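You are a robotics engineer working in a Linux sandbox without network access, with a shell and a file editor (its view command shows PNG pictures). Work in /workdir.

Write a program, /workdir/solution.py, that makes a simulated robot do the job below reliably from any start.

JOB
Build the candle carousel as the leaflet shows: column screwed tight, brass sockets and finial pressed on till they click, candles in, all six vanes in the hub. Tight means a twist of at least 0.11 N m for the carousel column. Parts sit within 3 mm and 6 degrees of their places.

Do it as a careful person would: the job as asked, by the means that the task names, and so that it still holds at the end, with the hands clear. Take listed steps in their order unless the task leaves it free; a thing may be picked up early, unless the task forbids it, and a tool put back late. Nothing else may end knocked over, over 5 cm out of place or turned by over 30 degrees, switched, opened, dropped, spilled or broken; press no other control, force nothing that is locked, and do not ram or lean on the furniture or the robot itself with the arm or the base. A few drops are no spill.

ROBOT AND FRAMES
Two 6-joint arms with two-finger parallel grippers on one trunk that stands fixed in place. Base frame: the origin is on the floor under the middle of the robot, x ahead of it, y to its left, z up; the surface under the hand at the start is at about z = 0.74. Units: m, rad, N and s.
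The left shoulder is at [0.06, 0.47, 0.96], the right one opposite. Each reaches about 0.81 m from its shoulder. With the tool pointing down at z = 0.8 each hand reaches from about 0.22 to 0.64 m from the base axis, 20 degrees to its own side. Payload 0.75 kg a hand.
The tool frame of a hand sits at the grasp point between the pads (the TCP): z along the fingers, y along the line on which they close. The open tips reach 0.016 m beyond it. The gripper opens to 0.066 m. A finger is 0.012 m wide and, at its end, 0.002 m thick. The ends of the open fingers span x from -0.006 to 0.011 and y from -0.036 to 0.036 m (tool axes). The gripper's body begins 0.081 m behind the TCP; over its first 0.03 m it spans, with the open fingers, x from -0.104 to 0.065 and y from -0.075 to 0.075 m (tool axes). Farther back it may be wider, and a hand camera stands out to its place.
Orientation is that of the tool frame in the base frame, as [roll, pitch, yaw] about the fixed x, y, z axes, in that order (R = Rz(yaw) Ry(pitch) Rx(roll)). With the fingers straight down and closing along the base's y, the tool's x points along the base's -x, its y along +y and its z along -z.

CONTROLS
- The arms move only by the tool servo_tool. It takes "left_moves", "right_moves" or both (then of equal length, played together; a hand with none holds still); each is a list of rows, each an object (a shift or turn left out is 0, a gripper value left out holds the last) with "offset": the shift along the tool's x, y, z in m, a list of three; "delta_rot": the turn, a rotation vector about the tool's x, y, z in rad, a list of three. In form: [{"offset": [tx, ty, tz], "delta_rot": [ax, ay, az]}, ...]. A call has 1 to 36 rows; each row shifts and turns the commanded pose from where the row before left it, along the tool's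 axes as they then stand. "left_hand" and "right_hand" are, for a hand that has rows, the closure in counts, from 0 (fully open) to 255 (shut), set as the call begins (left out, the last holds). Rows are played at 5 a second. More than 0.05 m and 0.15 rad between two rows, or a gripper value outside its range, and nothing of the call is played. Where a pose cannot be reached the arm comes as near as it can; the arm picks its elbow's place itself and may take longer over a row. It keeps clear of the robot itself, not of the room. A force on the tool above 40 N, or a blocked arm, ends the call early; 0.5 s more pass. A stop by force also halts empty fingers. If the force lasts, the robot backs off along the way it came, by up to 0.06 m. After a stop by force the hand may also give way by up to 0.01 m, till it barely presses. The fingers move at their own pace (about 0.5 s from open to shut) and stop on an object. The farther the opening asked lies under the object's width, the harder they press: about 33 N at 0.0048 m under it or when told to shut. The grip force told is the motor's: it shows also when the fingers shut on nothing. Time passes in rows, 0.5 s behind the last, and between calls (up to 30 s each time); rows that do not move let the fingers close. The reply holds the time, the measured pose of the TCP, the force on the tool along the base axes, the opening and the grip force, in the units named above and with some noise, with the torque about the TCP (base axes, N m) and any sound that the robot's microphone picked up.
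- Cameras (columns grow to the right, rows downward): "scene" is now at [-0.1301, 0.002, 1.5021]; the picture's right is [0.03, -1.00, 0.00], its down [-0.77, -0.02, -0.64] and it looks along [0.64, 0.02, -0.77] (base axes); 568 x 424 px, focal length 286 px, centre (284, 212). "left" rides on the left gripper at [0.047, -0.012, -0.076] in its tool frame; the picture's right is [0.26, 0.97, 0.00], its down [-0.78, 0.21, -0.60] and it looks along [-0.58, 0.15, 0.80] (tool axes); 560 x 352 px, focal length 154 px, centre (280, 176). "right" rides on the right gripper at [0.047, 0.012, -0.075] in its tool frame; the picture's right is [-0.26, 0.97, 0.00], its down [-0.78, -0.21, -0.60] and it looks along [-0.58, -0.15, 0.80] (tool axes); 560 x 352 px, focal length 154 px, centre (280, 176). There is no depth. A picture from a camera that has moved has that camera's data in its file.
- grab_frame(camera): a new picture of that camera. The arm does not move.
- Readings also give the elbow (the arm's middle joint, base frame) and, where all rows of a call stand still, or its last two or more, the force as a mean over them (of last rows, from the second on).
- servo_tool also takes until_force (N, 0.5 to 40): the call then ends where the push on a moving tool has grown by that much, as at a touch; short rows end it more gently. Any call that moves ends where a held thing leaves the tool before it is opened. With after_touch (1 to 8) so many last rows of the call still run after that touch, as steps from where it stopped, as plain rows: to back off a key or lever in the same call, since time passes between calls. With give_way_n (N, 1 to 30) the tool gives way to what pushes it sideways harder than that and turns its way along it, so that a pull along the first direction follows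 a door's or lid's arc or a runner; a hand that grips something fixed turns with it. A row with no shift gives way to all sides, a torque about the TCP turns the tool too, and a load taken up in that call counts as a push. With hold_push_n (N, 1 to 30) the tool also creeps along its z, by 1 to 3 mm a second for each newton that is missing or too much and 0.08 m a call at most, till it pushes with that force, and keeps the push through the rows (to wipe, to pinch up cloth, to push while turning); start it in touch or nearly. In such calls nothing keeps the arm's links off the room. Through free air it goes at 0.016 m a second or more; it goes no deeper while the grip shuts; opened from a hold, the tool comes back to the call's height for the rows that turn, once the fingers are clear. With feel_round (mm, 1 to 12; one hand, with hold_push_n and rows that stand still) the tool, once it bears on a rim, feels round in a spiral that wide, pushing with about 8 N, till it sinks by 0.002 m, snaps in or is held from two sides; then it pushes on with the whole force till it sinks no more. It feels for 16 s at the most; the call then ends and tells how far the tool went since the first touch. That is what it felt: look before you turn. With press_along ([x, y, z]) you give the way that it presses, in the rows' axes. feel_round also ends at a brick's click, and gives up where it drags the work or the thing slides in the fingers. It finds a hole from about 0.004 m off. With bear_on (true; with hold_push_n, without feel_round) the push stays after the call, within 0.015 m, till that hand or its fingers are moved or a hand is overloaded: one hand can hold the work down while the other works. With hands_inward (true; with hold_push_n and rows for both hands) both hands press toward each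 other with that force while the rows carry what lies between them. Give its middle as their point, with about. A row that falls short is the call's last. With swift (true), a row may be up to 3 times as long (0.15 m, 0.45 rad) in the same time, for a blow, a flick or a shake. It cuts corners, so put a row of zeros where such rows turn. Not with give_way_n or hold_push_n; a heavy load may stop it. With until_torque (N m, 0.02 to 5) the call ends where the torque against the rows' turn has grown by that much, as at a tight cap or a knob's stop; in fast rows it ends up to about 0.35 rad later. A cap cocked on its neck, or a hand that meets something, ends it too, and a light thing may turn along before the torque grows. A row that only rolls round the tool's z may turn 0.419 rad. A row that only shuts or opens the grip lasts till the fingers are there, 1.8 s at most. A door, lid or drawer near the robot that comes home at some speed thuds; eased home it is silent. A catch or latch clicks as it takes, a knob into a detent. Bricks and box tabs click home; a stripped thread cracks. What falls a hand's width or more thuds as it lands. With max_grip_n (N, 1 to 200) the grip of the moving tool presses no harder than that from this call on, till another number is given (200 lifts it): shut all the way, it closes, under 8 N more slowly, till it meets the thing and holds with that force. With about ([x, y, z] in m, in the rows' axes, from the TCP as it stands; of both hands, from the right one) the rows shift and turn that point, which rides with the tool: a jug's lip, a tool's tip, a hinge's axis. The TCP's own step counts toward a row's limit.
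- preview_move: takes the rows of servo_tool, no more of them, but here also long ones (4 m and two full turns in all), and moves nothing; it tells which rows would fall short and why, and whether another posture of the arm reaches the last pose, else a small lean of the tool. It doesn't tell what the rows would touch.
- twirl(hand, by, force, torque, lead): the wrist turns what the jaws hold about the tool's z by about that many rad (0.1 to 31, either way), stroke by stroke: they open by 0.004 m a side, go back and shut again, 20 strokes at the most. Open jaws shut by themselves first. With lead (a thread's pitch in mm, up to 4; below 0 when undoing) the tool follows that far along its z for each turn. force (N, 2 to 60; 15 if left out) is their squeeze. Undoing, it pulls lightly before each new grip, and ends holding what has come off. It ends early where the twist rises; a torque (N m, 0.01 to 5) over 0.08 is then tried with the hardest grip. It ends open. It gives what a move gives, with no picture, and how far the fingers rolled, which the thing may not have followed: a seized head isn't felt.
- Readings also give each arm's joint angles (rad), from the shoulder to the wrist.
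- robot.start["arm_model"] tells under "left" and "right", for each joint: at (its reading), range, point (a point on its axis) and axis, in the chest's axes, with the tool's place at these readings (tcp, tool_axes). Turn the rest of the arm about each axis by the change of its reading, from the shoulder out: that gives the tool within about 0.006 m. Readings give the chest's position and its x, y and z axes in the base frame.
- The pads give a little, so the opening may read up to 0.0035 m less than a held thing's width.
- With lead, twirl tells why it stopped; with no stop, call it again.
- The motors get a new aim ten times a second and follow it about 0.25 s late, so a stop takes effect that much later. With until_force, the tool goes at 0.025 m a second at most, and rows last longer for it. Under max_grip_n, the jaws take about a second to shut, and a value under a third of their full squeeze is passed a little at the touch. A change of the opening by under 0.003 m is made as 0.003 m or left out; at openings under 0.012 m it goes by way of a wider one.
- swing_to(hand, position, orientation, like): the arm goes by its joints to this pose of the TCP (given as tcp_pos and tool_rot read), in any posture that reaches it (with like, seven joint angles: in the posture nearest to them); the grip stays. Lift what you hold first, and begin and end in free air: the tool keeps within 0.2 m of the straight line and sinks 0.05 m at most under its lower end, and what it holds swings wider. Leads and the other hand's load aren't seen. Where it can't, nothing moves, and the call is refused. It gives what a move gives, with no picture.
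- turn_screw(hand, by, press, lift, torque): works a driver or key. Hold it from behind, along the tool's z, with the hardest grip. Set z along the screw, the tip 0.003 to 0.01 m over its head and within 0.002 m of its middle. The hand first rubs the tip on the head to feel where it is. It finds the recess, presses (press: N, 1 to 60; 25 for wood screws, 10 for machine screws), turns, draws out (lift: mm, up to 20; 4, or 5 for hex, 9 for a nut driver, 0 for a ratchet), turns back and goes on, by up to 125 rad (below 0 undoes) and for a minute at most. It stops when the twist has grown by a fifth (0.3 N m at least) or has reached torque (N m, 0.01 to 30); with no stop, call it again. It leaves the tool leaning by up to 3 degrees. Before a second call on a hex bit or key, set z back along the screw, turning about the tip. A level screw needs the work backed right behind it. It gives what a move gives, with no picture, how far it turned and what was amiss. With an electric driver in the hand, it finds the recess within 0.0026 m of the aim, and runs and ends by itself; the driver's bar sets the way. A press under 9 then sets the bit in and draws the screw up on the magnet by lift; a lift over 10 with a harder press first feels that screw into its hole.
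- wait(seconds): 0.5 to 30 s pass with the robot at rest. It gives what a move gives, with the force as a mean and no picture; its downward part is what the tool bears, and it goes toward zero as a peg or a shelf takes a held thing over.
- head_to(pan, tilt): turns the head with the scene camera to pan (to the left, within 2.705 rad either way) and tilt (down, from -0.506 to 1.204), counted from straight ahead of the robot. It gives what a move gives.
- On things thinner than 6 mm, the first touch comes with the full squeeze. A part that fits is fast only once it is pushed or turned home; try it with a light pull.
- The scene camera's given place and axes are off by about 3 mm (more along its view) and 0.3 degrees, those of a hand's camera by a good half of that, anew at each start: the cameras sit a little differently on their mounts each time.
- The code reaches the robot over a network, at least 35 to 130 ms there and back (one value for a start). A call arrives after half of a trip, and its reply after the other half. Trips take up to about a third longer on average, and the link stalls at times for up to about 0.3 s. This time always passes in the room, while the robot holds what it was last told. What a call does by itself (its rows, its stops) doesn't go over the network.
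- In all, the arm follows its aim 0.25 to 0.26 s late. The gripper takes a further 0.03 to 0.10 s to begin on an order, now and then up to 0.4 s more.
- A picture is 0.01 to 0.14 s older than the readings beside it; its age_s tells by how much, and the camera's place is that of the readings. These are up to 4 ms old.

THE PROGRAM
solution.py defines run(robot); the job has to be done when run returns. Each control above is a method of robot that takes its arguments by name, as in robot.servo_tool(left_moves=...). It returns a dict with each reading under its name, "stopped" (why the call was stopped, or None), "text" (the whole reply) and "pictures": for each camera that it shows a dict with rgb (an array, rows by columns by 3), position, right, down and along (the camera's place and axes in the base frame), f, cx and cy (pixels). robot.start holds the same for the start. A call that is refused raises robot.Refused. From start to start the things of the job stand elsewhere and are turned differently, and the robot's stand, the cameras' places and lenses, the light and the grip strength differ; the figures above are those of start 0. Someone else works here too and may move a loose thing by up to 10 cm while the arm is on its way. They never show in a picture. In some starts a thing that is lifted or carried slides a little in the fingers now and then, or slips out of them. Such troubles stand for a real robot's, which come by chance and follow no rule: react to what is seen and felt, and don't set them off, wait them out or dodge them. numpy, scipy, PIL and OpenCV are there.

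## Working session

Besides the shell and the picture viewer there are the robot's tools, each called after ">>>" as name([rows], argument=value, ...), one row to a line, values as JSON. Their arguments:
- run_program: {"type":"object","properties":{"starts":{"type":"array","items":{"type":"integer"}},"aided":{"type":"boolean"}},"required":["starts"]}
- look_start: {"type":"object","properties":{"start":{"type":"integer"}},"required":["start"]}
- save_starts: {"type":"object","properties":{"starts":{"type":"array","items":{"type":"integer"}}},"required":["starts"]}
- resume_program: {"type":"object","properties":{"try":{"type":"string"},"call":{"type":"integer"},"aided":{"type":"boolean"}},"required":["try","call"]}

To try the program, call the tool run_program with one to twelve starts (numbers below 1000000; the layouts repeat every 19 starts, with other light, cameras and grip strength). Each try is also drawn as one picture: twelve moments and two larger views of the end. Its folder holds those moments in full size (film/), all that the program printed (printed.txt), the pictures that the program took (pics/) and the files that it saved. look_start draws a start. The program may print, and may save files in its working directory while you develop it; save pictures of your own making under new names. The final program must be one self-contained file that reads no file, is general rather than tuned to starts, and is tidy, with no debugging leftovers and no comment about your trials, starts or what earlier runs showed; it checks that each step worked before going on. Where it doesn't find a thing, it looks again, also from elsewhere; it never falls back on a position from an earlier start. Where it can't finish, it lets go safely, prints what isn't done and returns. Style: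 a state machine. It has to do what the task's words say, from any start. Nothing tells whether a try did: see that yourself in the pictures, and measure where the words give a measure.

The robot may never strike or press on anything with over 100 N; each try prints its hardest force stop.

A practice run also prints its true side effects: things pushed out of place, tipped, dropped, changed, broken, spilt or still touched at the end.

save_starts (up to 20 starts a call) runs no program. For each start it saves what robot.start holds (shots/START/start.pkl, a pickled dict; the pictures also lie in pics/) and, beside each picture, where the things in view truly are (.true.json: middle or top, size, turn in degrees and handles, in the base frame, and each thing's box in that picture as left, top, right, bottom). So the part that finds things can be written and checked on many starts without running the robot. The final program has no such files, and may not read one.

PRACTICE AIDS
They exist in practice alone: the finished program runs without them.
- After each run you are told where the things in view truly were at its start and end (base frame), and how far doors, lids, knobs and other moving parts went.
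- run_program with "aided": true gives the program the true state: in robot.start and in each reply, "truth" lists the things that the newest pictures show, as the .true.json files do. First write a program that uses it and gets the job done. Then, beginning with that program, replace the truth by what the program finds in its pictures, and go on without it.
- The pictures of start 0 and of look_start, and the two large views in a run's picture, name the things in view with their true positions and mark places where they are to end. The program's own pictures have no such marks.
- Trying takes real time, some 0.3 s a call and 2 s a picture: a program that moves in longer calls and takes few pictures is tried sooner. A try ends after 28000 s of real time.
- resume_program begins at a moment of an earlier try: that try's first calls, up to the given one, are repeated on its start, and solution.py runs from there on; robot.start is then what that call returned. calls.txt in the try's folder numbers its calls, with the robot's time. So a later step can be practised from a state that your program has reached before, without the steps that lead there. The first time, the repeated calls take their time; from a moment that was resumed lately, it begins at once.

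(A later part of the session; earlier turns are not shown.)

```bash
cd /workdir/dev; cat m8_find.py
```

```text
# ----------------------------------------------------------- finding things

class Palette:
    """Tells materials apart by tone: log brightness, redness and blueness against the mat's."""

    TONES = {'green': ((-0.1, -0.03, -0.01), (0.17, 0.04, 0.03)), 'wood': ((-0.25, 0.36, -0.05), (0.38, 0.075, 0.08)),
             'dark': ((-1.1, 0.32, 0.28), (0.33, 0.075, 0.06)), 'red': ((-1.42, 1.33, 1.16), (0.35, 0.33, 0.26)),
             'brass': ((-0.44, 0.34, -0.6), (0.6, 0.13, 0.27)), 'cream': ((0.56, 0.03, 0.1), (0.15, 0.055, 0.055)),
             'table': ((0.0, 0.23, 0.02), (0.23, 0.06, 0.05)), 'other': ((-1.0, 0.0, 0.2), (1.8, 0.5, 0.5))}
    NAMES = list(TONES)[:6]
    SHEAR = np.array([[1, 0, 0], [0.11, 1, 0], [0, 0.7, 1]], np.float32)

    def __init__(self):
        self.cast = {camera: np.array([0.09, -0.38]) for camera in HANDS + ('scene',)}
        self.ground = shift(0.47, 0.05, TABLE_HEIGHT)

    @staticmethod
    def tones(view):
        rgb = cv2.GaussianBlur(view.rgb.astype(np.float32), (0, 0), 0.6)
        r, g, b = (np.log(rgb + 10) - 0.3 * np.log(280 - rgb)).transpose(2, 0, 1)
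        return np.dstack([g, r - g, b - g])

    def ground_tones(self, view, tones, half):
        pixel, depth = view.project(apply(self.ground, box(*np.linspace(-half, half, 40).T, (0,))))
        return sample(tones, pixel[view.sees(pixel, depth)])

    def balance(self, views, mat):
        self.ground = mat.T
        for camera in self.cast:
            tones = np.vstack([self.ground_tones(v, self.tones(v), 0.9 * MAT_HALF) for v in views if v.camera == camera])
            self.cast[camera] = np.median(tones[:, 1:], 0)
        for view in views:
            view.cache.pop('materials', None)

    def materials(self, view):
        """Each pixel's likelihood (0 to 255) of showing each material."""
        if 'materials' not in view.cache:
            tones = self.tones(view)
            ground = self.ground_tones(view, tones, MAT_HALF + 0.04)
            level = np.percentile(ground[:, 0] if len(ground) > 40 else tones[np.isinf(view.near), 0], 60)
            tones = (tones - np.r_[level, self.cast[view.camera]].astype(np.float32)) @ self.SHEAR.T
            odds = np.dstack([(1 + np.square((tones - mean) / spread) @ np.ones(3, np.float32) / 6) ** -4.5 / spread.prod()
                              for mean, spread in np.array(list(self.TONES.values()), np.float32)])
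            view.cache['materials'] = (255 * odds[..., :6] / odds.sum(-1, keepdims=True)).astype(np.uint8)
        return view.cache['materials']

    def agreement(self, views, points, known=()):
        """How well the views agree that each point is of each material (0 to 1), leaving known things aside."""
        points = points.astype(np.float32)
        total, weight = np.zeros((len(points), 6), np.float32), np.full((len(points), 6), 0.03, np.float32)
        for view in views:
            local = (points - view.eye.astype(np.float32)) @ view.T[:3, :3].astype(np.float32)
            pixel = local[:, :2] * (np.float32(view.f) / np.maximum(local[:, 2:], 1e-3)) + view.centre.astype(np.float32)
            seen = np.flatnonzero(view.sees(pixel, local[:, 2]))
            free = np.ones((6,) + view.near.shape, np.uint8)
            for thing in known:
                for piece, name in zip(thing.shape.pieces, thing.shape.materials):
                    corners, depth = view.project(apply(thing.T, piece))
                    if name and depth.min() > 0.01:
                        outline, layer = cv2.convexHull(np.rint(corners).astype(np.int32)), free[self.NAMES.index(name)]
                        cv2.polylines(cv2.fillConvexPoly(layer, outline, 0), [outline], True, 0, 3)
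            u, v = np.rint(pixel[seen]).astype(int).T
            worth = (view.f / 700) ** 2 / np.maximum(np.square(local[seen]).sum(1, keepdims=True), 0.03)
            total[seen] += sample(self.materials(view), pixel[seen]) * free[:, v, u].T * worth
            weight[seen] += (155 + 100 * free[:, v, u].T) * worth
        return np.square(total / weight)


class Volume:
    """For each cell of a box, how well the views agree that it holds each material."""

    def __init__(self, palette, views, low, high, step, known=()):
        self.low, self.step = np.asarray(low, float), step
        size = np.rint((np.asarray(high) - self.low) / step).astype(int) + 1
        self.cells = (np.indices(size).reshape(3, -1).T * step + self.low).astype(np.float32)
        self.table = palette.agreement(views, self.cells, known).reshape(*size, 6)

    def erase(self, shape, T, margin):
        near = np.flatnonzero(np.all(abs(self.cells - apply(T, shape.middle)) < shape.radius + margin, 1))
        self.table.reshape(-1, 6)[near[shape.depth_outside(apply(inv(T), self.cells[near])) < margin]] = 0

    def match(self, shape, poses):
        """How much more of the shape's materials there is just inside it than just outside."""
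        points, names, weights = shape.probes
        index = np.rint((apply(poses, points) - self.low) / self.step).astype(int)
        cells = np.ravel_multi_index(np.moveaxis(index, -1, 0), self.table.shape[:3], mode='clip')
        return self.table.reshape(-1, 6)[cells, [Palette.NAMES.index(name) for name in names]] @ weights


def best_views(views, points, count):
    """The views that show some points in most detail."""
    worth = [np.mean(view.sees(*view.project(points)) * (view.f / norm(points - view.eye)) ** 2) for view in views]
    return [views[k] for k in np.argsort(worth)[::-1][:count] if worth[k] > 0]


class Silhouettes:
    """Cut-outs of the views around one place, to compare with a shape's silhouettes."""

    def __init__(self, palette, views, shape, centre, others, reach):
        self.shape, self.size = shape, int(np.clip(2 * reach / 0.0009, 60, 130))
        self.names = sorted(set(filter(None, shape.materials)))
        size, layers, lenses, tiles = self.size, [Palette.NAMES.index(name) for name in self.names], [], []
        for view in views:
            T, f = pose(view.eye, arc(EZ, unit(centre - view.eye))), size / 2 * norm(centre - view.eye) / reach
            lenses.append(np.array([[f, 0, size / 2, 0], [0, f, size / 2, 0], [0, 0, 1, 0]]) @ inv(T))
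            rays = np.dstack([*(np.indices((size, size))[::-1] - size / 2) / f, np.ones((size, size))])
            pixel, depth = view.project(apply(T, rays * norm(centre - view.eye)))
            colour = [sample(smoothed(view, 0.6), pixel + step) for step in ((-.8, 0), (.8, 0), (0, -.8), (0, .8))]
            edges = edge_strength(*colour[:2]) ** 2 + edge_strength(*colour[2:]) ** 2
            tiles.append((*sample(palette.materials(view), pixel).transpose(2, 0, 1)[layers] / 255,
                          edges / (edges + 0.25 ** 2), view.sees(pixel, depth)))
        *shown, edges, seen = np.swapaxes(tiles, 0, 1)
        self.lenses, self.canvas = np.array(lenses), np.zeros(np.shape(shown), np.uint8)
        for other, T in others:
            self.draw([(self.names.index(name), self.pixels(piece, T[None])[0])
                       for piece, name in zip(other.pieces, other.materials) if name in self.names])
        weight = seen * (self.canvas == 0)
        shown = shown - np.sum(shown * weight, (2, 3), keepdims=True) / (weight.sum((2, 3), keepdims=True) + 1)
        self.image = np.stack([shown * weight, edges * weight, weight], -1).astype(np.float32).reshape(-1, size, 3)

    def pixels(self, corners, poses):
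        p = np.c_[corners, np.ones(len(corners))] @ np.swapaxes(self.lenses @ poses[:, None], -1, -2)
        return np.clip(8 * p[..., :2] / np.maximum(p[..., 2:], 0.01), -9999, 9999).astype(np.int32, order='C')

    def draw(self, pieces):
        for layer, outlines in pieces:
            for tile, corners in zip(self.canvas[layer], outlines):
                cv2.fillConvexPoly(tile, cv2.convexHull(corners), 1, cv2.LINE_8, 3)

    def match(self, poses):
        """How well the pictures show the shape's materials over its silhouettes and edges around them (0 to 1)."""
        pieces = [(self.names.index(name), self.pixels(piece[::1 + len(piece) // 48], poses))
                  for piece, name in zip(self.shape.pieces, self.shape.materials) if name]
        scores, whole = [], np.sum(self.image[..., 0] ** 2) + 1e-6
        for k in range(len(poses)):
            self.canvas[:] = 0
            self.draw([(layer, outlines[k]) for layer, outlines in pieces])
            mask = self.canvas.reshape(-1, self.size)
            shown, _, weight, _ = cv2.mean(self.image, mask)
            _, edges, rim, _ = cv2.mean(self.image, mask - cv2.erode(mask, None))
            scores.append(0.6 * shown * np.sqrt(cv2.countNonZero(mask) / (weight + 1e-6) / whole) + 0.4 * edges / (rim + 0.05))
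        return np.array(scores)


def climb(poses, judge, centre, spread, rng, counts, trials):
    """Improve many poses by trial, going on with fewer and fewer of the best. `judge` mends and scores them."""
    poses, scores = judge(poses)
    for k, count in enumerate(counts):
        keep = np.argsort(-scores)[:count]
        poses, scores = poses[keep], scores[keep]
        for _ in range(max(1, trials // len(keep))):
            change = rng.normal(size=(len(keep), 6)) * (rng.random((len(keep), 6)) < 0.5) * spread * 0.35 ** (k / len(counts))
            middle = apply(poses, centre)
            tried, tried_scores = judge(pose(middle + change[:, :3], change[:, 3:]) @ shift(-middle) @ poses)
            better = tried_scores > scores
            poses[better], scores[better] = tried[better], tried_scores[better]
    return poses[np.argsort(-scores)]


def distinct(shape, poses, angle):
    """The first of each group of poses that are turned alike."""
    keys = poses[:, :3, 2]
    if shape.order:
        spin = shape.order * np.arctan2(poses[:, 1, 0], poses[:, 0, 0])
        keys = np.c_[keys, np.cos(spin) / shape.order, np.sin(spin) / shape.order]
    kept = []
    while len(poses):
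        kept.append(poses[0])
        apart = norm(keys - keys[0]) > angle
        poses, keys = poses[apart], keys[apart]
    return np.array(kept)


def find_level(palette, views, shape, guess, reach, spin, rng):
    """A fit for a big level thing, within a reach (x, y) and a turn of a guess."""
    corners, margin = apply(guess, shape.corners), np.r_[np.add(reach, 0.05), 0]
    volume = Volume(palette, views, corners.min(0) - margin, corners.max(0) + margin, 0.007 + 0.015 * shape.radius)
    fits = []
    for x, y, yaw in rng.uniform(-1, 1, (4, 3, 1500)) * np.r_[reach, spin][:, None]:
        T = climb(guess @ shift(x, y, 0) @ turn(2, yaw), lambda poses: (poses, volume.match(shape, poses)),
                  np.zeros(3), np.array([0.03, 0.03, 0, 0, 0, min(spin, 0.06)]), rng, [100, 30, 10], 500)[0]
        fits.append(refine(shape, T, views, reach=(10, 8, 6, 4, 3, 2, 1.5), spread=(0.02, 0.02, 1e-4, 1e-4, 1e-4, 0.1)))
        fits[-1].worth = fits[-1].score + volume.match(shape, T[None])[0]
    return max(fits, key=lambda fit: fit.worth)


def turn_to_pins(palette, views, T):
    """The foot's pose, turned about its axis to where the brass of its pins shows."""
    brass = palette.agreement(views, apply(T, ring(62, 22, 180) / 1000))[:, Palette.NAMES.index('brass')]
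    brass = ndimage.gaussian_filter1d(np.sqrt(brass).reshape(4, -1).sum(0), 1.0, mode='wrap')
    return T @ turn(2, brass.argmax() * np.pi / 90 - np.pi / 4)


def find_held(shape, held, lens, down):
    """A fit for a part between the fingers (tool's frame), which may have slid, most likely downward, or pivoted there."""
    def fit_from(T):
        return refine(shape, T, [lens], reach=(4, 3, 2, 1.5, 1.2), spread=(0.001, 0.0001, 0.001, 0.003, 0.02, 0.003))

    def worth(fit):
        slide = apply(fit.T @ inv(held), pads) - pads
        return fit.score - 10 * abs(slide @ down) - 35 * norm(np.cross(slide, down)) - 0.2 * norm(rotvec(fit.T @ inv(held)))

    pads, down = Gripper.TIP - 0.004 * EZ, unit(down * [1, 0, 1])
    pivots = shift(pads) @ turn(1, np.radians(np.outer((-1, 1), (3, 6, 10, 14, 18, 24, 30)).ravel())) @ shift(-pads)
    slides = shift(box((-0.006, -0.003, 0, 0.002, 0.004, 0.006, 0.009), (-0.003, 0, 0.003), (0,)) @ [down, np.cross(down, EY), EY])
    best, margin = fit_from(held), 0.04 if shape.radius > 0.03 else 0.14
    for _ in range(3):
        other = max(map(fit_from, np.vstack([pivots, slides]) @ best.T), key=worth)
        if worth(other) < worth(best) + margin:
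            break
        best, margin = other, 0.02
    return best


class Search:
    """Looks for parts that lie about within a box."""

    def __init__(self, palette, views, mat, known, low, high, rng):
        self.palette, self.views, self.mat, self.rng = palette, views, mat, rng
        self.volume, self.known = Volume(palette, views, low, high, 0.003, known), []
        self.foot = next(thing.middle[:2] for thing in known if thing.kind == 'foot')
        for thing in known:
            self.explain(thing.shape, thing.T)

    def explain(self, shape, T):
        self.volume.erase(shape, T, 0.005)
        self.known.append((shape, T))

    def grounded(self, shape, poses, float_up_to):
        points = apply(poses, shape.skin[::len(shape.skin) // 150 + 1])
        gap = np.min(heights(self.mat.T, points) - FOOT_HEIGHT * (norm(points[..., :2] - self.foot) < FOOT_RADIUS), 1)
        lift = np.clip(gap, 0, float_up_to)
        return shift(0, 0, lift - gap) @ poses

    def guesses(self, shape, cells, counts):
        """Poses in which the shape might rest with its main material at the cells, the likeliest first."""
        def judge(poses):
            poses = self.grounded(shape, poses, 0)
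            return poses, self.volume.match(shape, poses)

        rng, hull = self.rng, ConvexHull(shape.corners)
        a, b, c = np.moveaxis(shape.corners[hull.simplices], 1, 0)
        area = norm(np.cross(b - a, c - a))
        down = hull.equations[rng.choice(len(area), len(cells), p=area / area.sum()), :3]
        down[::8] = -EZ
        poses = turn(2, rng.uniform(0, 2 * np.pi, len(cells))) @ laid(down)
        points, names, weights = shape.probes
        inner = rng.choice(points[(weights > 0) & (names == shape.materials[0])], len(cells))
        poses = shift(cells - np.einsum('nij,nj->ni', poses[:, :3, :3], inner)) @ poses
        spread = np.array([0.007, 0.007, 0, 0, 0, 0.007 / shape.radius + 0.07])
        return climb(poses, judge, shape.middle, spread, rng, counts, 3000)

    def leads(self, shape):
        """Cells of one place after another where the part may be, the likeliest first."""
        cells, untried = self.volume.cells, np.ones(len(self.volume.cells))
        while True:
            mass = self.volume.table[..., Palette.NAMES.index(shape.materials[0])].astype(float)
            mass = np.maximum(mass - ndimage.uniform_filter(mass, (25, 25, 1)), 0).ravel() ** 2 + 1e-12
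            if np.max(mass * untried) < 0.002:
                return
            best = self.guesses(shape, cells[self.rng.choice(len(mass), 6000, p=mass * untried / (mass @ untried))], [2000, 1000, 300])[0]
            near = np.flatnonzero(norm(cells[:, :2] - apply(best, shape.middle)[:2]) < shape.radius + 0.02)
            near = near[shape.depth_outside(apply(inv(best), cells[near])) < 0.012]
            untried[near] = 1e-6
            yield cells[self.rng.choice(near, 1500, p=mass[near] / mass[near].sum())]

    def find(self, kinds, seeds=()):
        """Fits for as many of these kinds of part (all of one material) as can be seen."""
        wanted, found, doubtful = list(kinds), [], []

        def accept(fit, least):
            surface = apply(fit.T, SHAPES[fit.kind].skin)
            apart = all(np.mean(shape.depth_outside(apply(inv(T), surface)) < 0.001) < 0.35 for shape, T in self.known)
            if fit.kind in wanted and fit.worth > least and apart:
                wanted.remove(fit.kind)
                found.append(fit)
                self.explain(SHAPES[fit.kind], fit.T)

        for kind, T in seeds:
            if self.volume.match(SHAPES[kind], T[None])[0] > 0.08:
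                accept(self.fit(kind, T[None], ()), 1.1)
        for cells in itertools.islice(self.leads(SHAPES[kinds[0]]), len(wanted) + 8 if wanted else 0):
            fits = [self.fit(kind, self.guesses(SHAPES[kind], cells, [1000, 700, 500, 500])) for kind in sorted(set(kinds))]
            doubtful.append(max(fits, key=lambda fit: fit.worth))
            accept(doubtful[-1], 1.15)
            if not wanted:
                break
        for fit in sorted(doubtful, key=lambda fit: -fit.worth):
            accept(fit, 0.92)
        return found

    def fit(self, kind, poses, counts=(30, 20, 12, 8, 6)):
        """The pose near some rough ones that the pictures bear out best."""
        def likely(poses):
            return silhouettes.match(poses) - 3 * (apply(poses, shape.middle)[:, 2] - centre[2]) - 0.03 * (poses[:, 2, 2] < -0.7)

        def judge(poses):
            poses = self.grounded(shape, poses, 0.016)
            return poses, likely(poses)

        shape, widths = SHAPES[kind], (3, 2.5, 2, 1.5, 1.2)
        centre, reach = apply(poses[0], shape.middle), 1.25 * shape.radius + 0.01
        poses = distinct(shape, poses[norm(apply(poses, shape.middle) - centre) < shape.radius], 0.15)[:100]
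        views = best_views(self.views, apply(poses[0], shape.probes[0]), 9)
        near = [(other, T) for other, T in self.known if other.depth_outside(apply(inv(T), centre)) < reach + 0.03]
        silhouettes = Silhouettes(self.palette, views, shape, centre, near, reach)
        spread = np.repeat([0.003, 0.08 + 0.003 / shape.radius], 3)
        upright = shift(centre - shape.middle) @ turn(2, np.arange(6) * 0.17)
        upright = climb(upright, judge, shape.middle, spread * [1, 1, 1, 0, 0, 1], self.rng, (6, 3, 2), 24)[0]
        poses = distinct(shape, climb(poses, judge, shape.middle, spread, self.rng, counts, 130), 0.06)[:4]
        fits = [refine(shape, T, views, near, reach=widths) for T in poses]
        for T in [max(fits, key=lambda fit: fit.score).T, upright]:
            down = shape.rests[np.argmin(shape.rests @ T[2, :3])]
            T = self.grounded(shape, turned(T, arc(T[:3, :3] @ down, -EZ), apply(T, shape.middle))[None], 0.016)[0]
            fits.append(refine(shape, T, views, near, reach=widths, spread=(0.01, 0.01, 0.01, 0.01, 0.01, 0.2)))
        for fit, cover in zip(fits, likely(np.array([fit.T for fit in fits]))):
            fit.kind, fit.worth = kind, fit.score + cover
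        return max(fits, key=lambda fit: fit.worth + 0.02 * (fit in fits[len(poses):]))
```

```bash
cd /workdir/dev; sed -n 1,280p mb_job.py
```

```text
# ---------------------------------------------------------------- building

class Fitting:
    """How a part goes home (mm): its leading point's height in its own frame, how far above its
    seat it first meets its host and comes to rest, and from how far off it still finds its way.
    A part that clicks has a ledge, at this height, for the fingertips to press on."""

    def __init__(self, lead, touch, rest, capture, ledge=0):
        self.lead, self.touch, self.rest, self.capture = lead / 1000 * EZ, touch / 1000, rest / 1000, capture / 1000
        self.ledge, self.clicks = ledge / 1000, ledge > 0


FITTING = {'column': Fitting(0, 11.5, 5, 1.3), 'socket': Fitting(0, 6.2, 0, 1.3, ledge=10.3),
           'candle': Fitting(0, 14.6, 0, 1.1), 'hub': Fitting(0, 40.3, 0, 1.8),
           'vane': Fitting(-13, 13, 0, 1.1), 'finial': Fitting(0, 10.3, 0, 1.2, ledge=21)}


class Hunch:
    """Where a hole may lie about its mark, given the places where it was not."""

    STEP = 0.00025

    def __init__(self, capture, vague):
        self.capture, self.grid = capture, (np.moveaxis(np.indices((65, 65)), 0, -1) - 32) * self.STEP
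        apart = np.sum((self.grid @ np.linalg.inv(0.0007 ** 2 * np.eye(2) + np.outer(vague, vague))) * self.grid, -1)
        self.odds = (1 + apart / 3) ** -2.5

    def best(self):
        chance = ndimage.gaussian_filter(self.odds, 0.6 * self.capture / self.STEP)
        return self.grid.reshape(-1, 2)[chance.argmax()]

    def rule_out(self, place):
        self.odds *= 1 - 0.9 / (1 + (norm(self.grid - place) / self.capture) ** 6)


class Builder:
    """The state machine. Each state is a method that gives the next state."""

    HOVER = 0.004

    def __init__(self, robot):
        self.rng = np.random.default_rng(0)
        self.body = Body(robot, self.rng)
        self.bench, self.planner = Bench(self.body, self.rng), Planner(self.body.rig, self.body.gripper, self.rng)
        self.model, self.sited, self.tight, self.doubt = None, False, False, False
        self.part = self.slot = self.leg = self.arm = self.stand = None
        self.ghost, self.cleared, self.views = [], [], []
        self.last_seen, self.searches, self.attempts = None, 0, collections.Counter()

    def run(self, state=None):
        state = state or self.survey
        for step in itertools.count():
            checkpoint(self, state)  #dev
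            self.attempts[state.__name__] += 1
            if self.attempts[state.__name__] > 18 or step > 900:
                state = self.finish
            try:
                state = state()
            except (Trouble, self.body.robot.Refused) as trouble:
                print(f'{state.__name__}: {trouble}')
                log('TROUBLE', trouble)  #dev
                state = None if state == self.finish else self.recover
            if state is None:
                break
        undone = [part.kind for part in self.bench.free_slots()]
        undone += [] if self.tight else ['tightening the column']
        print('Not done: ' + ', '.join(undone) if undone else 'The carousel is built.')

    def progress(self):
        self.attempts.clear()
        return self.choose

    # ---- deciding

    def survey(self):
        for arm in self.body.arms.values():
            arm.resync()
            arm.follow(arm.sweep(arm.goal, self.body.waiting_posture(arm)), opening=0.03)
        self.bench.survey()
        return self.choose

    def seek(self):
        """Look for missing parts: first where one was last seen, then all over the table."""
        self.searches += 1
        if self.last_seen is not None and self.searches < 3:
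            self.bench.seek(self.last_seen, 0.06 + 0.06 * self.searches, 5)
        else:
            self.bench.seek(self.bench.mat.T[:3, 3], 1.0, 12)
        return self.finish if self.bench.missing() and self.searches > 5 else self.choose

    def choose_site(self):
        """Pick a place on the mat for the foot where one arm reaches all round the carousel."""
        bench = self.bench
        places = apply(bench.mat.T, box(np.linspace(-0.085, 0.075, 17), np.arange(-0.21, 0.021, 0.01), (0,)))

        def distances(thing):
            return cKDTree(apply(thing.T, thing.shape.skin)[:, :2]).query(places[:, :2])[0]

        places = places[np.min([distances(thing) for thing in bench.fixtures], 0) > 0.1]
        loose = np.array([thing.middle for thing in bench.loose])
        crowd = sum(np.clip(((0.18 if thing.kind == 'vane' else 0.135) - distances(thing)) / 0.035, 0, 1) for thing in bench.loose)
        options = []
        for arm in self.body.arms.values():
            away = (places - arm.chain.shoulder)[:, :2]
            far = np.clip((norm((loose - arm.chain.shoulder)[:, :2]) - 0.58) / 0.08, 0, 1).sum()
            cost = (np.maximum(norm(away) - 0.49, 0) / 0.03) ** 2 + crowd + 0.7 * far + 3 * norm(places - bench.foot.T[:3, 3])
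            options += zip(cost, shift(places) @ turn(2, np.arctan2(away[:, 1], away[:, 0])))
        space = Space(self.body.gripper, bench.mat, bench.fixtures)
        for _, T in sorted(options, key=lambda option: option[0]):
            if self.planner.plan(bench.foot, T, space):
                log('site', mm(apply(inv(bench.mat.T), T[:3, 3])), [round(norm((T[:3, 3] - a.chain.shoulder)[:2]), 3) for a in self.body.arms.values()])  #dev
                self.model = carousel(T)
                return self.choose
        raise Trouble('the foot is out of reach')

    def room_to_be(self):
        """The room around the part in hand, with the carousel as it will stand when its turn comes."""
        return Space(self.body.gripper, self.bench.mat, self.bench.things(self.part) + self.ghost)

    def plan(self, favour=None, rough=False):
        here = self.bench.space(self.part)
        self.leg = self.planner.plan(self.part, self.slot.T, here, self.room_to_be() if self.ghost else None, favour)
        if rough and self.leg is None:
            self.leg = self.planner.rough_plan(self.part, here, favour)
        if self.leg:
            self.arm = self.body.arms[self.leg.hand]
        log('plan', self.part.kind, 'aside' if self.ghost else '', describe(self))  #dev
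        return self.leg is not None

    def in_the_way(self, part):
        """Sets up the moving of a part if the carousel would cover it or keep the hand from it."""
        centre = self.model[0].T[:3, 3]
        rank = sum(norm(other.middle - centre) < norm(part.middle - centre) for other in self.bench.loose if other.kind == part.kind)
        self.part, self.slot = part, [slot for slot in self.model if slot.kind == part.kind][rank]
        self.ghost = self.model[:self.model.index(self.slot)]
        distance = norm((apply(part.T, part.shape.skin) - centre)[:, :2]).min()
        if distance < 0.1 or distance > 0.3:
            return distance < 0.1
        spaces = [Space(self.body.gripper, self.bench.mat, self.bench.fixtures + ghost) for ghost in (self.ghost, [])]
        with_it = self.planner.plan(part, self.slot.T, spaces[0])
        without = with_it and with_it.cost > 3 and self.planner.plan(part, self.slot.T, spaces[1])
        return not with_it or bool(without) and with_it.cost > without.cost + 3

    def clear_site(self):
        """Set aside what is in the way, then bring the foot to its site."""
        for part in self.bench.loose:
            if part not in self.cleared:
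                if not self.in_the_way(part):
                    self.cleared.append(part)
                elif self.plan(rough=True):
                    return self.approach
        self.part, self.slot, self.ghost = self.bench.foot, self.model[0], []
        return self.approach if self.plan() else self.choose_site

    def choose(self):
        """Decide what comes next in the leaflet's order."""
        bench = self.bench
        slots = bench.free_slots()
        parts = [part for part in bench.loose if slots and part.kind == slots[0].kind]
        self.tight &= bench.parts[1] in bench.built
        if self.doubt or self.tight and not slots:
            return self.inspect
        if bench.missing() and (self.searches < 3 or not parts):
            return self.seek
        if not self.sited:
            return self.clear_site if self.model else self.choose_site
        if not self.tight and bench.parts[1] in bench.built:
            return self.screw
        near = min((arm.chain.shoulder for arm in self.body.arms.values()), key=lambda p: norm(p - bench.foot.middle))
        slots = sorted((slot for slot in slots if slot.kind == slots[0].kind), key=lambda slot: -norm(slot.middle - near))
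        parts.sort(key=lambda part: (part is not self.part) * norm(part.middle - bench.foot.middle))
        self.ghost = []
        for rough, self.slot, self.part in itertools.product((False, True), slots[:2], parts):
            if self.plan(rough=rough):
                return self.approach
        raise Trouble(f'no way to take a {self.slot.kind}')

    # ---- taking

    def approach(self):
        """Look at the part from close by, and plan its grip anew on what is seen."""
        bench, arm, part, before = self.bench, self.arm, self.part, self.part.T @ self.leg.grip
        space = bench.space()
        marks = apply(before, Gripper.TIP + box(*[(-0.012, 0.012)] * 2, (-0.005,)))
        self.views = self.body.look_from(arm, glances(arm, space, before @ shift(0, 0, -0.03), marks, 3, self.rng), space)
        if not self.views:
            raise Trouble('no room to look at it')
        if not bench.refit(part, self.views):
            return self.lose(part.middle)
        if not self.plan(before, rough=part is not bench.foot):
            return self.choose
        move = inv(before) @ part.T @ self.leg.grip
        alike_ = self.arm is arm and norm(move[:3, 3]) < 0.025 and norm(rotvec(move)) < 0.7
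        return self.grasp if alike_ or self.attempts['approach'] % 3 == 0 else self.approach

    def lose(self, place):
        """The part is not where it was thought to be."""
        self.last_seen, self.searches = place, 0
        if self.part is self.bench.foot:
            self.bench.built[:1], self.doubt = [self.part], True
        elif self.part in self.bench.loose:
            self.bench.loose.remove(self.part)
        return self.choose

    def grasp(self):
        bench, arm, part, leg = self.bench, self.arm, self.part, self.leg
        tool = part.T @ leg.grip
        self.body.travel(arm, arm.chain.inverse(tool @ shift(0, 0, -Planner.BACK)), bench.space(), opening=leg.opening)
        arm.ease(tool @ shift(0, 0, -0.02), tool @ shift(0, 0, -0.008))
        view = arm.look()
        fit = refine(part.shape, part.T, self.views + [view], bench.around(part), reach=(2, 1.5, 1.2), spread=(0.002, 0.015))
        own = refine(part.shape, fit.T, [view], bench.around(part), reach=(1.5,), spread=(1e-4, 0.002))
        log('close', round(fit.score, 2), round(own.score, 2), change(part.T, fit.T, part.shape))  #dev
        note('close', [view], [(part.shape, fit.T)])  #dev
        if own.score < 0.3 and own.seen > 15:
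            arm.glide(tool @ shift(0, 0, -Planner.BACK))
            return self.approach
        T = fit.T
        miss = arm.settle(T @ leg.grip, within=(0.001, 0.001, 0.025), tries=6)
        planned, held = inv(leg.grip), inv(arm.T) @ T
        arm.rest(6, opening=0, max_grip_n=HANDLING[part.kind].squeeze)
        log('shut', mm(miss[:3]), 'width', mm(arm.opening), mm(leg.width))  #dev
        if arm.empty or not (leg.rough or -0.004 < arm.opening - leg.width < 0.0015):
            raise Trouble(f'the fingers did not close on the {part.kind} as meant')
        x, _, z = apply(held @ leg.grip, Gripper.TIP)
        arm.load = part.shape, shift(x, 0, z) @ turn(1, rotvec(held @ leg.grip)[1]) @ shift(-Gripper.TIP) @ planned
        arm.pace, arm.heard = HANDLING[part.kind].pace, ''
        (bench.built if part is bench.foot else bench.loose).remove(part)
        if part.kind in RACK_PLACES:
            for drawn in shift(0, 0, np.array([0.005, 0.011, 0.018])) @ arm.T:
                arm.settle(drawn, held[:3, 3], (0.0015, 0.0025, 0.04), tries=2)
        arm.glide(shift(0, 0, HANDLING[part.kind].rise) @ T @ leg.grip, 0.008, rest=2)
        self.check_grip(arm.look())
        return self.mount if leg.final and part is not bench.foot else self.set_down

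    def check_grip(self, view, least=0.0):
        """Follow any sliding of the held part between the fingers, beyond a least distance. Gives its turn."""
        arm, (shape, held) = self.arm, self.arm.load
        if arm.empty:
            raise Trouble(f'the {self.part.kind} has left the fingers')
        lens = copy.copy(view)
        lens.T, lens.hiders = arm.seat, []
        fit = find_held(shape, held, lens, -arm.T[2, :3])
        log('held', round(fit.score, 2), round(fit.seen), change(held, fit.T, shape), 'w', mm(arm.opening), truth(Thing(self.part.kind, arm.T @ fit.T)))  #dev
        note('held', [lens], [(shape, fit.T), (shape, held)])  #dev
        if fit.score > 0.35 and norm(apply(fit.T, shape.corners) - apply(held, shape.corners)).max() > least:
            arm.load = shape, fit.T
        return norm(rotvec(arm.load[1] @ inv(held)))

    # ---- putting

    def let_go(self):
        arm = self.arm
        arm.nudge(np.zeros(6), rest=1)
        T = arm.T @ arm.load[1]
        arm.rest(4, opening=self.leg.opening, max_grip_n=200)
        arm.load = None
        return T

    def back_off(self):
        self.arm.glide(self.arm.T @ shift(0, 0, -Planner.BACK), 0.01)

    def set_down(self):
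        """Put the held part on the mat: where it was planned, else wherever there is room."""
        bench, arm, part, leg = self.bench, self.arm, self.part, self.leg
        space = bench.space()
        target = None if leg.target is None else self.planner.target(part.kind, arm, leg, space, leg.target[None])
        if target is None and part is not bench.foot:
            target = self.planner.spot(part, arm, leg, self.room_to_be())
        if target is None:
            target = part.T
        self.body.travel(arm, arm.chain.inverse(shift(0, 0, HANDLING[part.kind].rise) @ target @ inv(arm.load[1])), space, rest=2)
        self.check_grip(arm.look())
        tool = target @ inv(arm.load[1])
        arm.ease(shift(0, 0, 0.011) @ tool, shift(0, 0, 0.004) @ tool)
        arm.settle(shift(0, 0, 0.003) @ tool, within=(0.004, 0.002, 0.025), tries=4)
        end = arm.sink(Gripper.TIP, apply(tool, Gripper.TIP)[2] - 0.0005)
        log('down', mm(end - apply(tool, Gripper.TIP)))  #dev
        part.place = shift(*(self.let_go()[:2, 3] - target[:2, 3]), 0) @ target
```

```bash
cd /workdir/dev; sed -n 281,540p mb_job.py
```

```text
        (bench.built if part is bench.foot else bench.loose).insert(0, part)
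        self.back_off()
        if part is bench.foot:
            self.sited = leg.target is not None
            return self.progress()
        return self.progress() if self.ghost and not leg.rough else self.choose

    def aim(self, space):
        """The pose in which the held part is to be mounted: in its slot, else in another free one. None if there is none."""
        bench, order = self.bench, self.slot.shape.order or 48
        for self.slot in [self.slot] + [slot for slot in bench.parts if slot.kind == self.slot.kind]:
            if self.slot in bench.built or self.slot.host not in bench.built:
                continue
            goal = self.planner.target(self.slot.kind, self.arm, self.leg, space, self.slot.T @ turn(2, 2 * np.pi * np.arange(order) / order))
            if goal is not None:
                return goal
        return None

    def mount(self):
        """Find the held part's place by sight, then feel for it."""
        bench, arm, fitting = self.bench, self.arm, FITTING[self.slot.kind]
        space, rise = bench.space(), shift(0, 0, HANDLING[self.slot.kind].rise)
        goal = self.aim(space)
        if goal is None or self.attempts['mount'] % 4 == 0:
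            self.leg.target = None
            return self.set_down
        marks = apply(goal, fitting.lead + fitting.touch * EZ + ring(0.009, 0, 6))
        views = self.body.look_from(arm, glances(arm, space, rise @ goal @ inv(arm.load[1]), marks, 3, self.rng), space)
        if not views:
            raise Trouble('no room to look at its place')
        self.check_grip(views[-1])
        if not bench.refit_built(self.slot.host, views) or bench.shows(self.slot, views):
            bench.refind_carousel()
            return self.mount
        if norm(apply(goal, self.slot.shape.middle) - self.slot.middle) > 0.012:
            return self.mount
        goal = alike(self.slot.T, goal, self.slot.shape.order)
        self.body.travel(arm, arm.chain.inverse(rise @ goal @ inv(arm.load[1])), bench.space())
        if self.feel_for(goal):
            return self.release
        arm.glide(shift(0, 0, rise[2, 3] - fitting.touch - self.HOVER) @ arm.T, 0.01)
        return self.mount

    def feel_for(self, goal):
        """Lower the held part at one likely spot after another till it goes in; false if it has not."""
        arm, slot, fitting = self.arm, self.slot, FITTING[self.slot.kind]
        lever = norm(apply(arm.load[1], fitting.lead) - Gripper.TIP)
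        hunch = Hunch(fitting.capture, np.cross(arm.T[:3, 1], EZ)[:2] * (0.0005 + 0.012 * lever))
        arm.ease(shift(0, 0, fitting.touch + 0.008) @ goal @ inv(arm.load[1]))
        for _ in range(5):
            tool, point, aim = goal @ inv(arm.load[1]), apply(arm.load[1], fitting.lead), np.r_[hunch.best(), fitting.touch]
            mark, way = apply(goal, fitting.lead), arm.rates(point)[:3, 1]
            arm.settle(shift(aim + self.HOVER * way / way[2]) @ tool, point)
            reached = arm.sink(point, mark[2] + fitting.touch - 0.0045, self.HOVER + 0.0025) - mark
            log('peck', mm(aim[:2]), mm(reached), 'tool', mm(reached * [1, 1, 0] @ tool[:3, :3]))  #dev
            if (self.press_home if slot.kind == 'socket' else self.slide_home)(shift(*reached[:2], 0) @ goal, reached[2]):
                return True
            hunch.rule_out(reached[:2])
            arm.glide(shift(*reached[:2], fitting.touch + 0.006) @ goal @ inv(arm.load[1]), 0.006, rest=2)
            view = arm.look()
            if self.check_grip(view, 0.0012) > 0.07:
                break
            if slot.kind == 'vane':
                self.bench.follow_spin(slot.host, view)
                goal = slot.T
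        return False

    def slide_home(self, goal, height):
        """Take a part that has come down to this height on to its seat; false if it has not found its way."""
        arm, fitting = self.arm, FITTING[self.slot.kind]
        tool, point, seat = goal @ inv(arm.load[1]), apply(arm.load[1], fitting.lead), apply(goal, fitting.lead)[2]
        if height > fitting.touch - 0.003:
            return False
        while height > fitting.rest + 0.007:
            level = max(height - 0.008, fitting.rest + 0.004)
            arm.settle(shift(0, 0, level) @ tool, point, (0.001, 0.002, 0.03), tries=2)
            height = apply(arm.T, point)[2] - seat
            log('slide', mm(level), mm(apply(arm.T, point) - apply(tool, point)), arm.force)  #dev
            if height > level + 0.005:
                break
        height = arm.sink(point, seat + fitting.rest - 0.001)[2] - seat
        log('sunk', mm(height), arm.force)  #dev
        return fitting.clicks or height < fitting.touch - 0.005

    def press_home(self, goal, _):
        """Let the fingertips slide down on to a socket's flange, and press; false if it stays on top of its pin."""
        arm, (shape, held), ledge = self.arm, self.arm.load, FITTING['socket'].ledge * EZ
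        arm.rest(2, max_grip_n=6)
        arm.press(apply(goal @ inv(held), Gripper.TIP) * [1, 1, 0] + apply(goal, ledge) * EZ, 30)
        if arm.heard or apply(arm.T, Gripper.TIP)[2] < apply(goal, ledge)[2] + 0.0025:
            return True
        arm.rest(4, max_grip_n=200)
        arm.load = shape, shift((Gripper.TIP - apply(held, ledge)) * EZ) @ held
        return False

    def release(self):
        slot, foot = self.slot, self.bench.foot
        self.bench.built.append(slot)
        T = self.let_go()
        if slot.kind == 'hub':
            slot.place = alike(slot.place, inv(slot.host.T) @ T, 0)
        if self.arm.heard:
            foot.place = shift(*(T[:2, 3] - slot.T[:2, 3]), 0) @ foot.T
        self.back_off()
        self.stand = self.arm.T
        return self.check

    def check(self):
        """See that the part stays in its place with the fingers off."""
        bench, arm, slot, fitting = self.bench, self.arm, self.slot, FITTING[self.slot.kind]
        space = bench.space()
        views = self.body.look_from(arm, glances(arm, space, self.stand, apply(slot.T, slot.shape.probes[0][::6]), 2, self.rng), space)
        views = views or [arm.look()]
        if slot.kind not in ('column', 'finial'):
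            bench.refit_built(slot if slot.kind == 'hub' else slot.host, views)
        expected = shift(0, 0, fitting.rest) @ slot.T
        fit = max((refine(slot.shape, shift(0, 0, height) @ expected, views, bench.around(slot), reach=(4, 3, 2, 1.5, 1.2), spread=(0.003, 0.06))
                   for height in np.arange(0, fitting.touch - fitting.rest, 0.004)), key=lambda fit: fit.score - 5 * fit.T[2, 3])
        log('check', slot.kind, round(fit.score, 2), round(fit.seen), change(expected, fit.T, slot.shape), arm.heard, truth(slot))  #dev
        note('check', views, [(slot.shape, fit.T)])  #dev
        self.part, off = Thing(slot.kind, fit.T), fit.T[:3, 3] - expected[:3, 3]
        if arm.heard and fitting.clicks:
            return self.progress()
        if fit.score > 0.3 and norm(off[:2]) < 0.004:
            if off[2] < 0.0022 and (self.attempts['reseat'] > 1 or not fitting.clicks):
                return self.progress()
            if self.attempts['check'] % 3:
                return self.reseat
            bench.built.remove(slot)
            bench.loose.append(self.part)
            return self.choose
        count = len(bench.built)
        bench.refind_carousel()
        if len(bench.built) < count:
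            return self.lose(slot.middle)
        return self.check if slot in bench.built and self.attempts['check'] % 3 else self.progress()

    def reseat(self):
        """Press home a part that sits high or askew in its place."""
        arm, slot, leg, fitting = self.arm, self.slot, self.leg, FITTING[self.slot.kind]
        order, lean = slot.shape.order or 48, unit(self.part.T[:3, 2] * [1, 1, 0])
        poses = shift(self.part.T[:3, 3] - slot.T[:3, 3]) @ slot.T @ turn(2, 2 * np.pi * np.arange(order) / order)
        T = self.planner.target(slot.kind, arm, leg, self.bench.space(slot), poses, -0.3 * abs((poses @ leg.grip)[:, :3, 1] @ lean))
        if T is None:
            raise Trouble(f'no room to press the {slot.kind}')
        tool, opening = T @ leg.grip, leg.opening
        if slot.kind == 'finial':
            tool, opening = shift(0, 0, T[2, 3] + fitting.ledge + 0.003 - apply(tool, Gripper.TIP)[2]) @ tool, 0.009
        self.body.travel(arm, arm.chain.inverse(tool @ shift(0, 0, -Planner.BACK)), self.bench.space(), opening=opening)
        arm.ease(tool @ shift(0, 0, -0.02), tool @ shift(0, 0, -0.008))
        arm.settle(tool, within=(0.0006, 0.001, 0.02))
        if slot.kind != 'finial':
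            arm.rest(8, opening=0, max_grip_n=6)
        log('reseat', mm(arm.opening), abs(tool[:3, 1] @ lean), truth(slot))  #dev
        arm.press(apply(tool, Gripper.TIP), 30 if fitting.clicks else 7)
        arm.rest(4, opening=leg.opening, max_grip_n=200)
        self.back_off()
        return self.check

    # ---- screwing

    def screw(self):
        """Turn the column down from above, stroke by stroke, till the twist has risen and stays up."""
        bench, column = self.bench, self.bench.parts[1]
        arm = self.arm = min(self.body.arms.values(), key=lambda arm: norm(arm.chain.shoulder - column.middle))
        space, side = bench.space(), arm.chain.side

        def grip(height, roll):
            q = arm.chain.inverse(column.T @ hand_pose(height * EZ))
            return arm.chain.forward(np.r_[q[:5], side * roll])

        above = grip(0.215, -2.6)
        views = self.body.look_from(arm, glances(arm, space, above, apply(column.T, ring(0.012, 0.12, 6)), 3, self.rng), space)
        fit = refine(column.shape, shift(0, 0, 0.003) @ column.T, views, bench.around(column), reach=(6, 4, 3, 2, 1.5, 1.2),
                     spread=(0.004, 0.004, 0.004, 0.02, 0.02, 0.1))
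        log('column', round(fit.score, 2), change(column.T, fit.T, column.shape))  #dev
        note('column', views, [(column.shape, fit.T)])  #dev
        if fit.score < 0.35:
            bench.refind_carousel()
            return self.screw
        bench.foot.place = shift(*(fit.T[:2, 3] - column.T[:2, 3]), 0) @ bench.foot.T
        self.body.travel(arm, arm.chain.inverse(above), space, opening=0.046)
        height, twists = 0.11 + fit.T[2, 3] - column.T[2, 3], [0.03]
        arm.ease(grip(height + 0.05, -2.6), grip(height + 0.025, -2.6), grip(height + 0.003, -2.6))
        for stroke in range(9):
            arm.settle(grip(height, -2.6), np.zeros(3), (0.0007, 0.002, 0.02))
            arm.rest(6, opening=0, max_grip_n=24 if stroke < 6 else 200)
            if not 0.018 < arm.opening < 0.029:
                raise Trouble('the fingers did not close on the column')
            roll, high = -2.6, 0
            while roll < 2.79 and high < 3:
                roll = min(2.8, roll + (0.25 if high else 0.6 if stroke > 2 else 1.35))
                height = arm.T[2, 3] - column.T[2, 3]
                arm.roll(grip(height, roll), 6)
                twist = (arm.reply[arm.hand + '_wrist_torque'][2] + arm.rest()[arm.hand + '_wrist_torque'][2]) / 2
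                rise = twist - min(np.median(twists), 0.05)
                high = 3 if rise > 0.22 else high + 1 if rise > 0.13 else 0
                twists.append(twist)
            log('stroke', stroke, mm(height), mm(arm.opening), mm(arm.T[:2, 3] - column.T[:2, 3]), np.round(twists[-9:], 2))  #dev
            arm.nudge(np.zeros(6), rest=1)
            arm.rest(3, opening=0.044)
            self.tight = high == 3
            if self.tight:
                break
            height = max(0.11, height)
            arm.follow(arm.sweep(arm.goal, arm.chain.inverse(grip(height + 0.002, -2.6))))
            arm.resync()
        arm.glide(shift(0, 0, 0.1) @ arm.T, 0.015)
        bench.refind_carousel()
        return self.progress() if self.tight else self.choose

    # ---- ending

    def inspect(self):
        """See that everything is still on the carousel."""
        self.doubt, count = False, len(self.bench.built)
        self.bench.refind_carousel()
        if len(self.bench.built) < count:
            self.last_seen, self.searches = self.bench.foot.middle, 0
        return self.finish if self.tight and not self.bench.free_slots() else self.choose

    def recover(self):
        """After a mishap: get clear, and carry on with the part if it is still held."""
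        arm, self.doubt = self.body.busy, self.sited
        if arm is None or self.model is None and not self.bench.loose:
            return self.choose if self.bench.loose else self.survey
        arm.resync()
        if arm.load:
            arm.rest(5, opening=0)
            final = self.leg.final and self.part is not self.bench.foot
            arrived = final and norm(apply(arm.T, arm.load[1][:3, 3]) - self.slot.T[:3, 3]) < FITTING[self.slot.kind].touch + 0.008
            if arrived and (arm.heard or arm.empty):
                return self.release
            if not arm.empty:
                with contextlib.suppress(Trouble):
                    arm.glide(shift(0, 0, 0.6 * HANDLING[self.part.kind].rise) @ arm.T, 0.01)
                arm.rest(2, max_grip_n=HANDLING[self.part.kind].squeeze)
                return self.mount if final else self.set_down
        dropped, arm.load = arm.load, None
        arm.rest(3, opening=min(max(arm.opening, self.leg.width if dropped else 0) + 0.012, Gripper.WIDEST), max_grip_n=200)
        with contextlib.suppress(Trouble):
            arm.glide(arm.T @ shift(0, 0, -0.03), 0.01)
        return self.lose(apply(arm.T, Gripper.TIP)) if dropped else self.choose

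    def finish(self):
        """Put down what is still held, and take the hand out of the way."""
        if self.arm and self.arm.load:
            self.leg.target = None
            self.set_down()
        self.body.park(self.bench.space())


def run(robot):
    Builder(robot).run()
```

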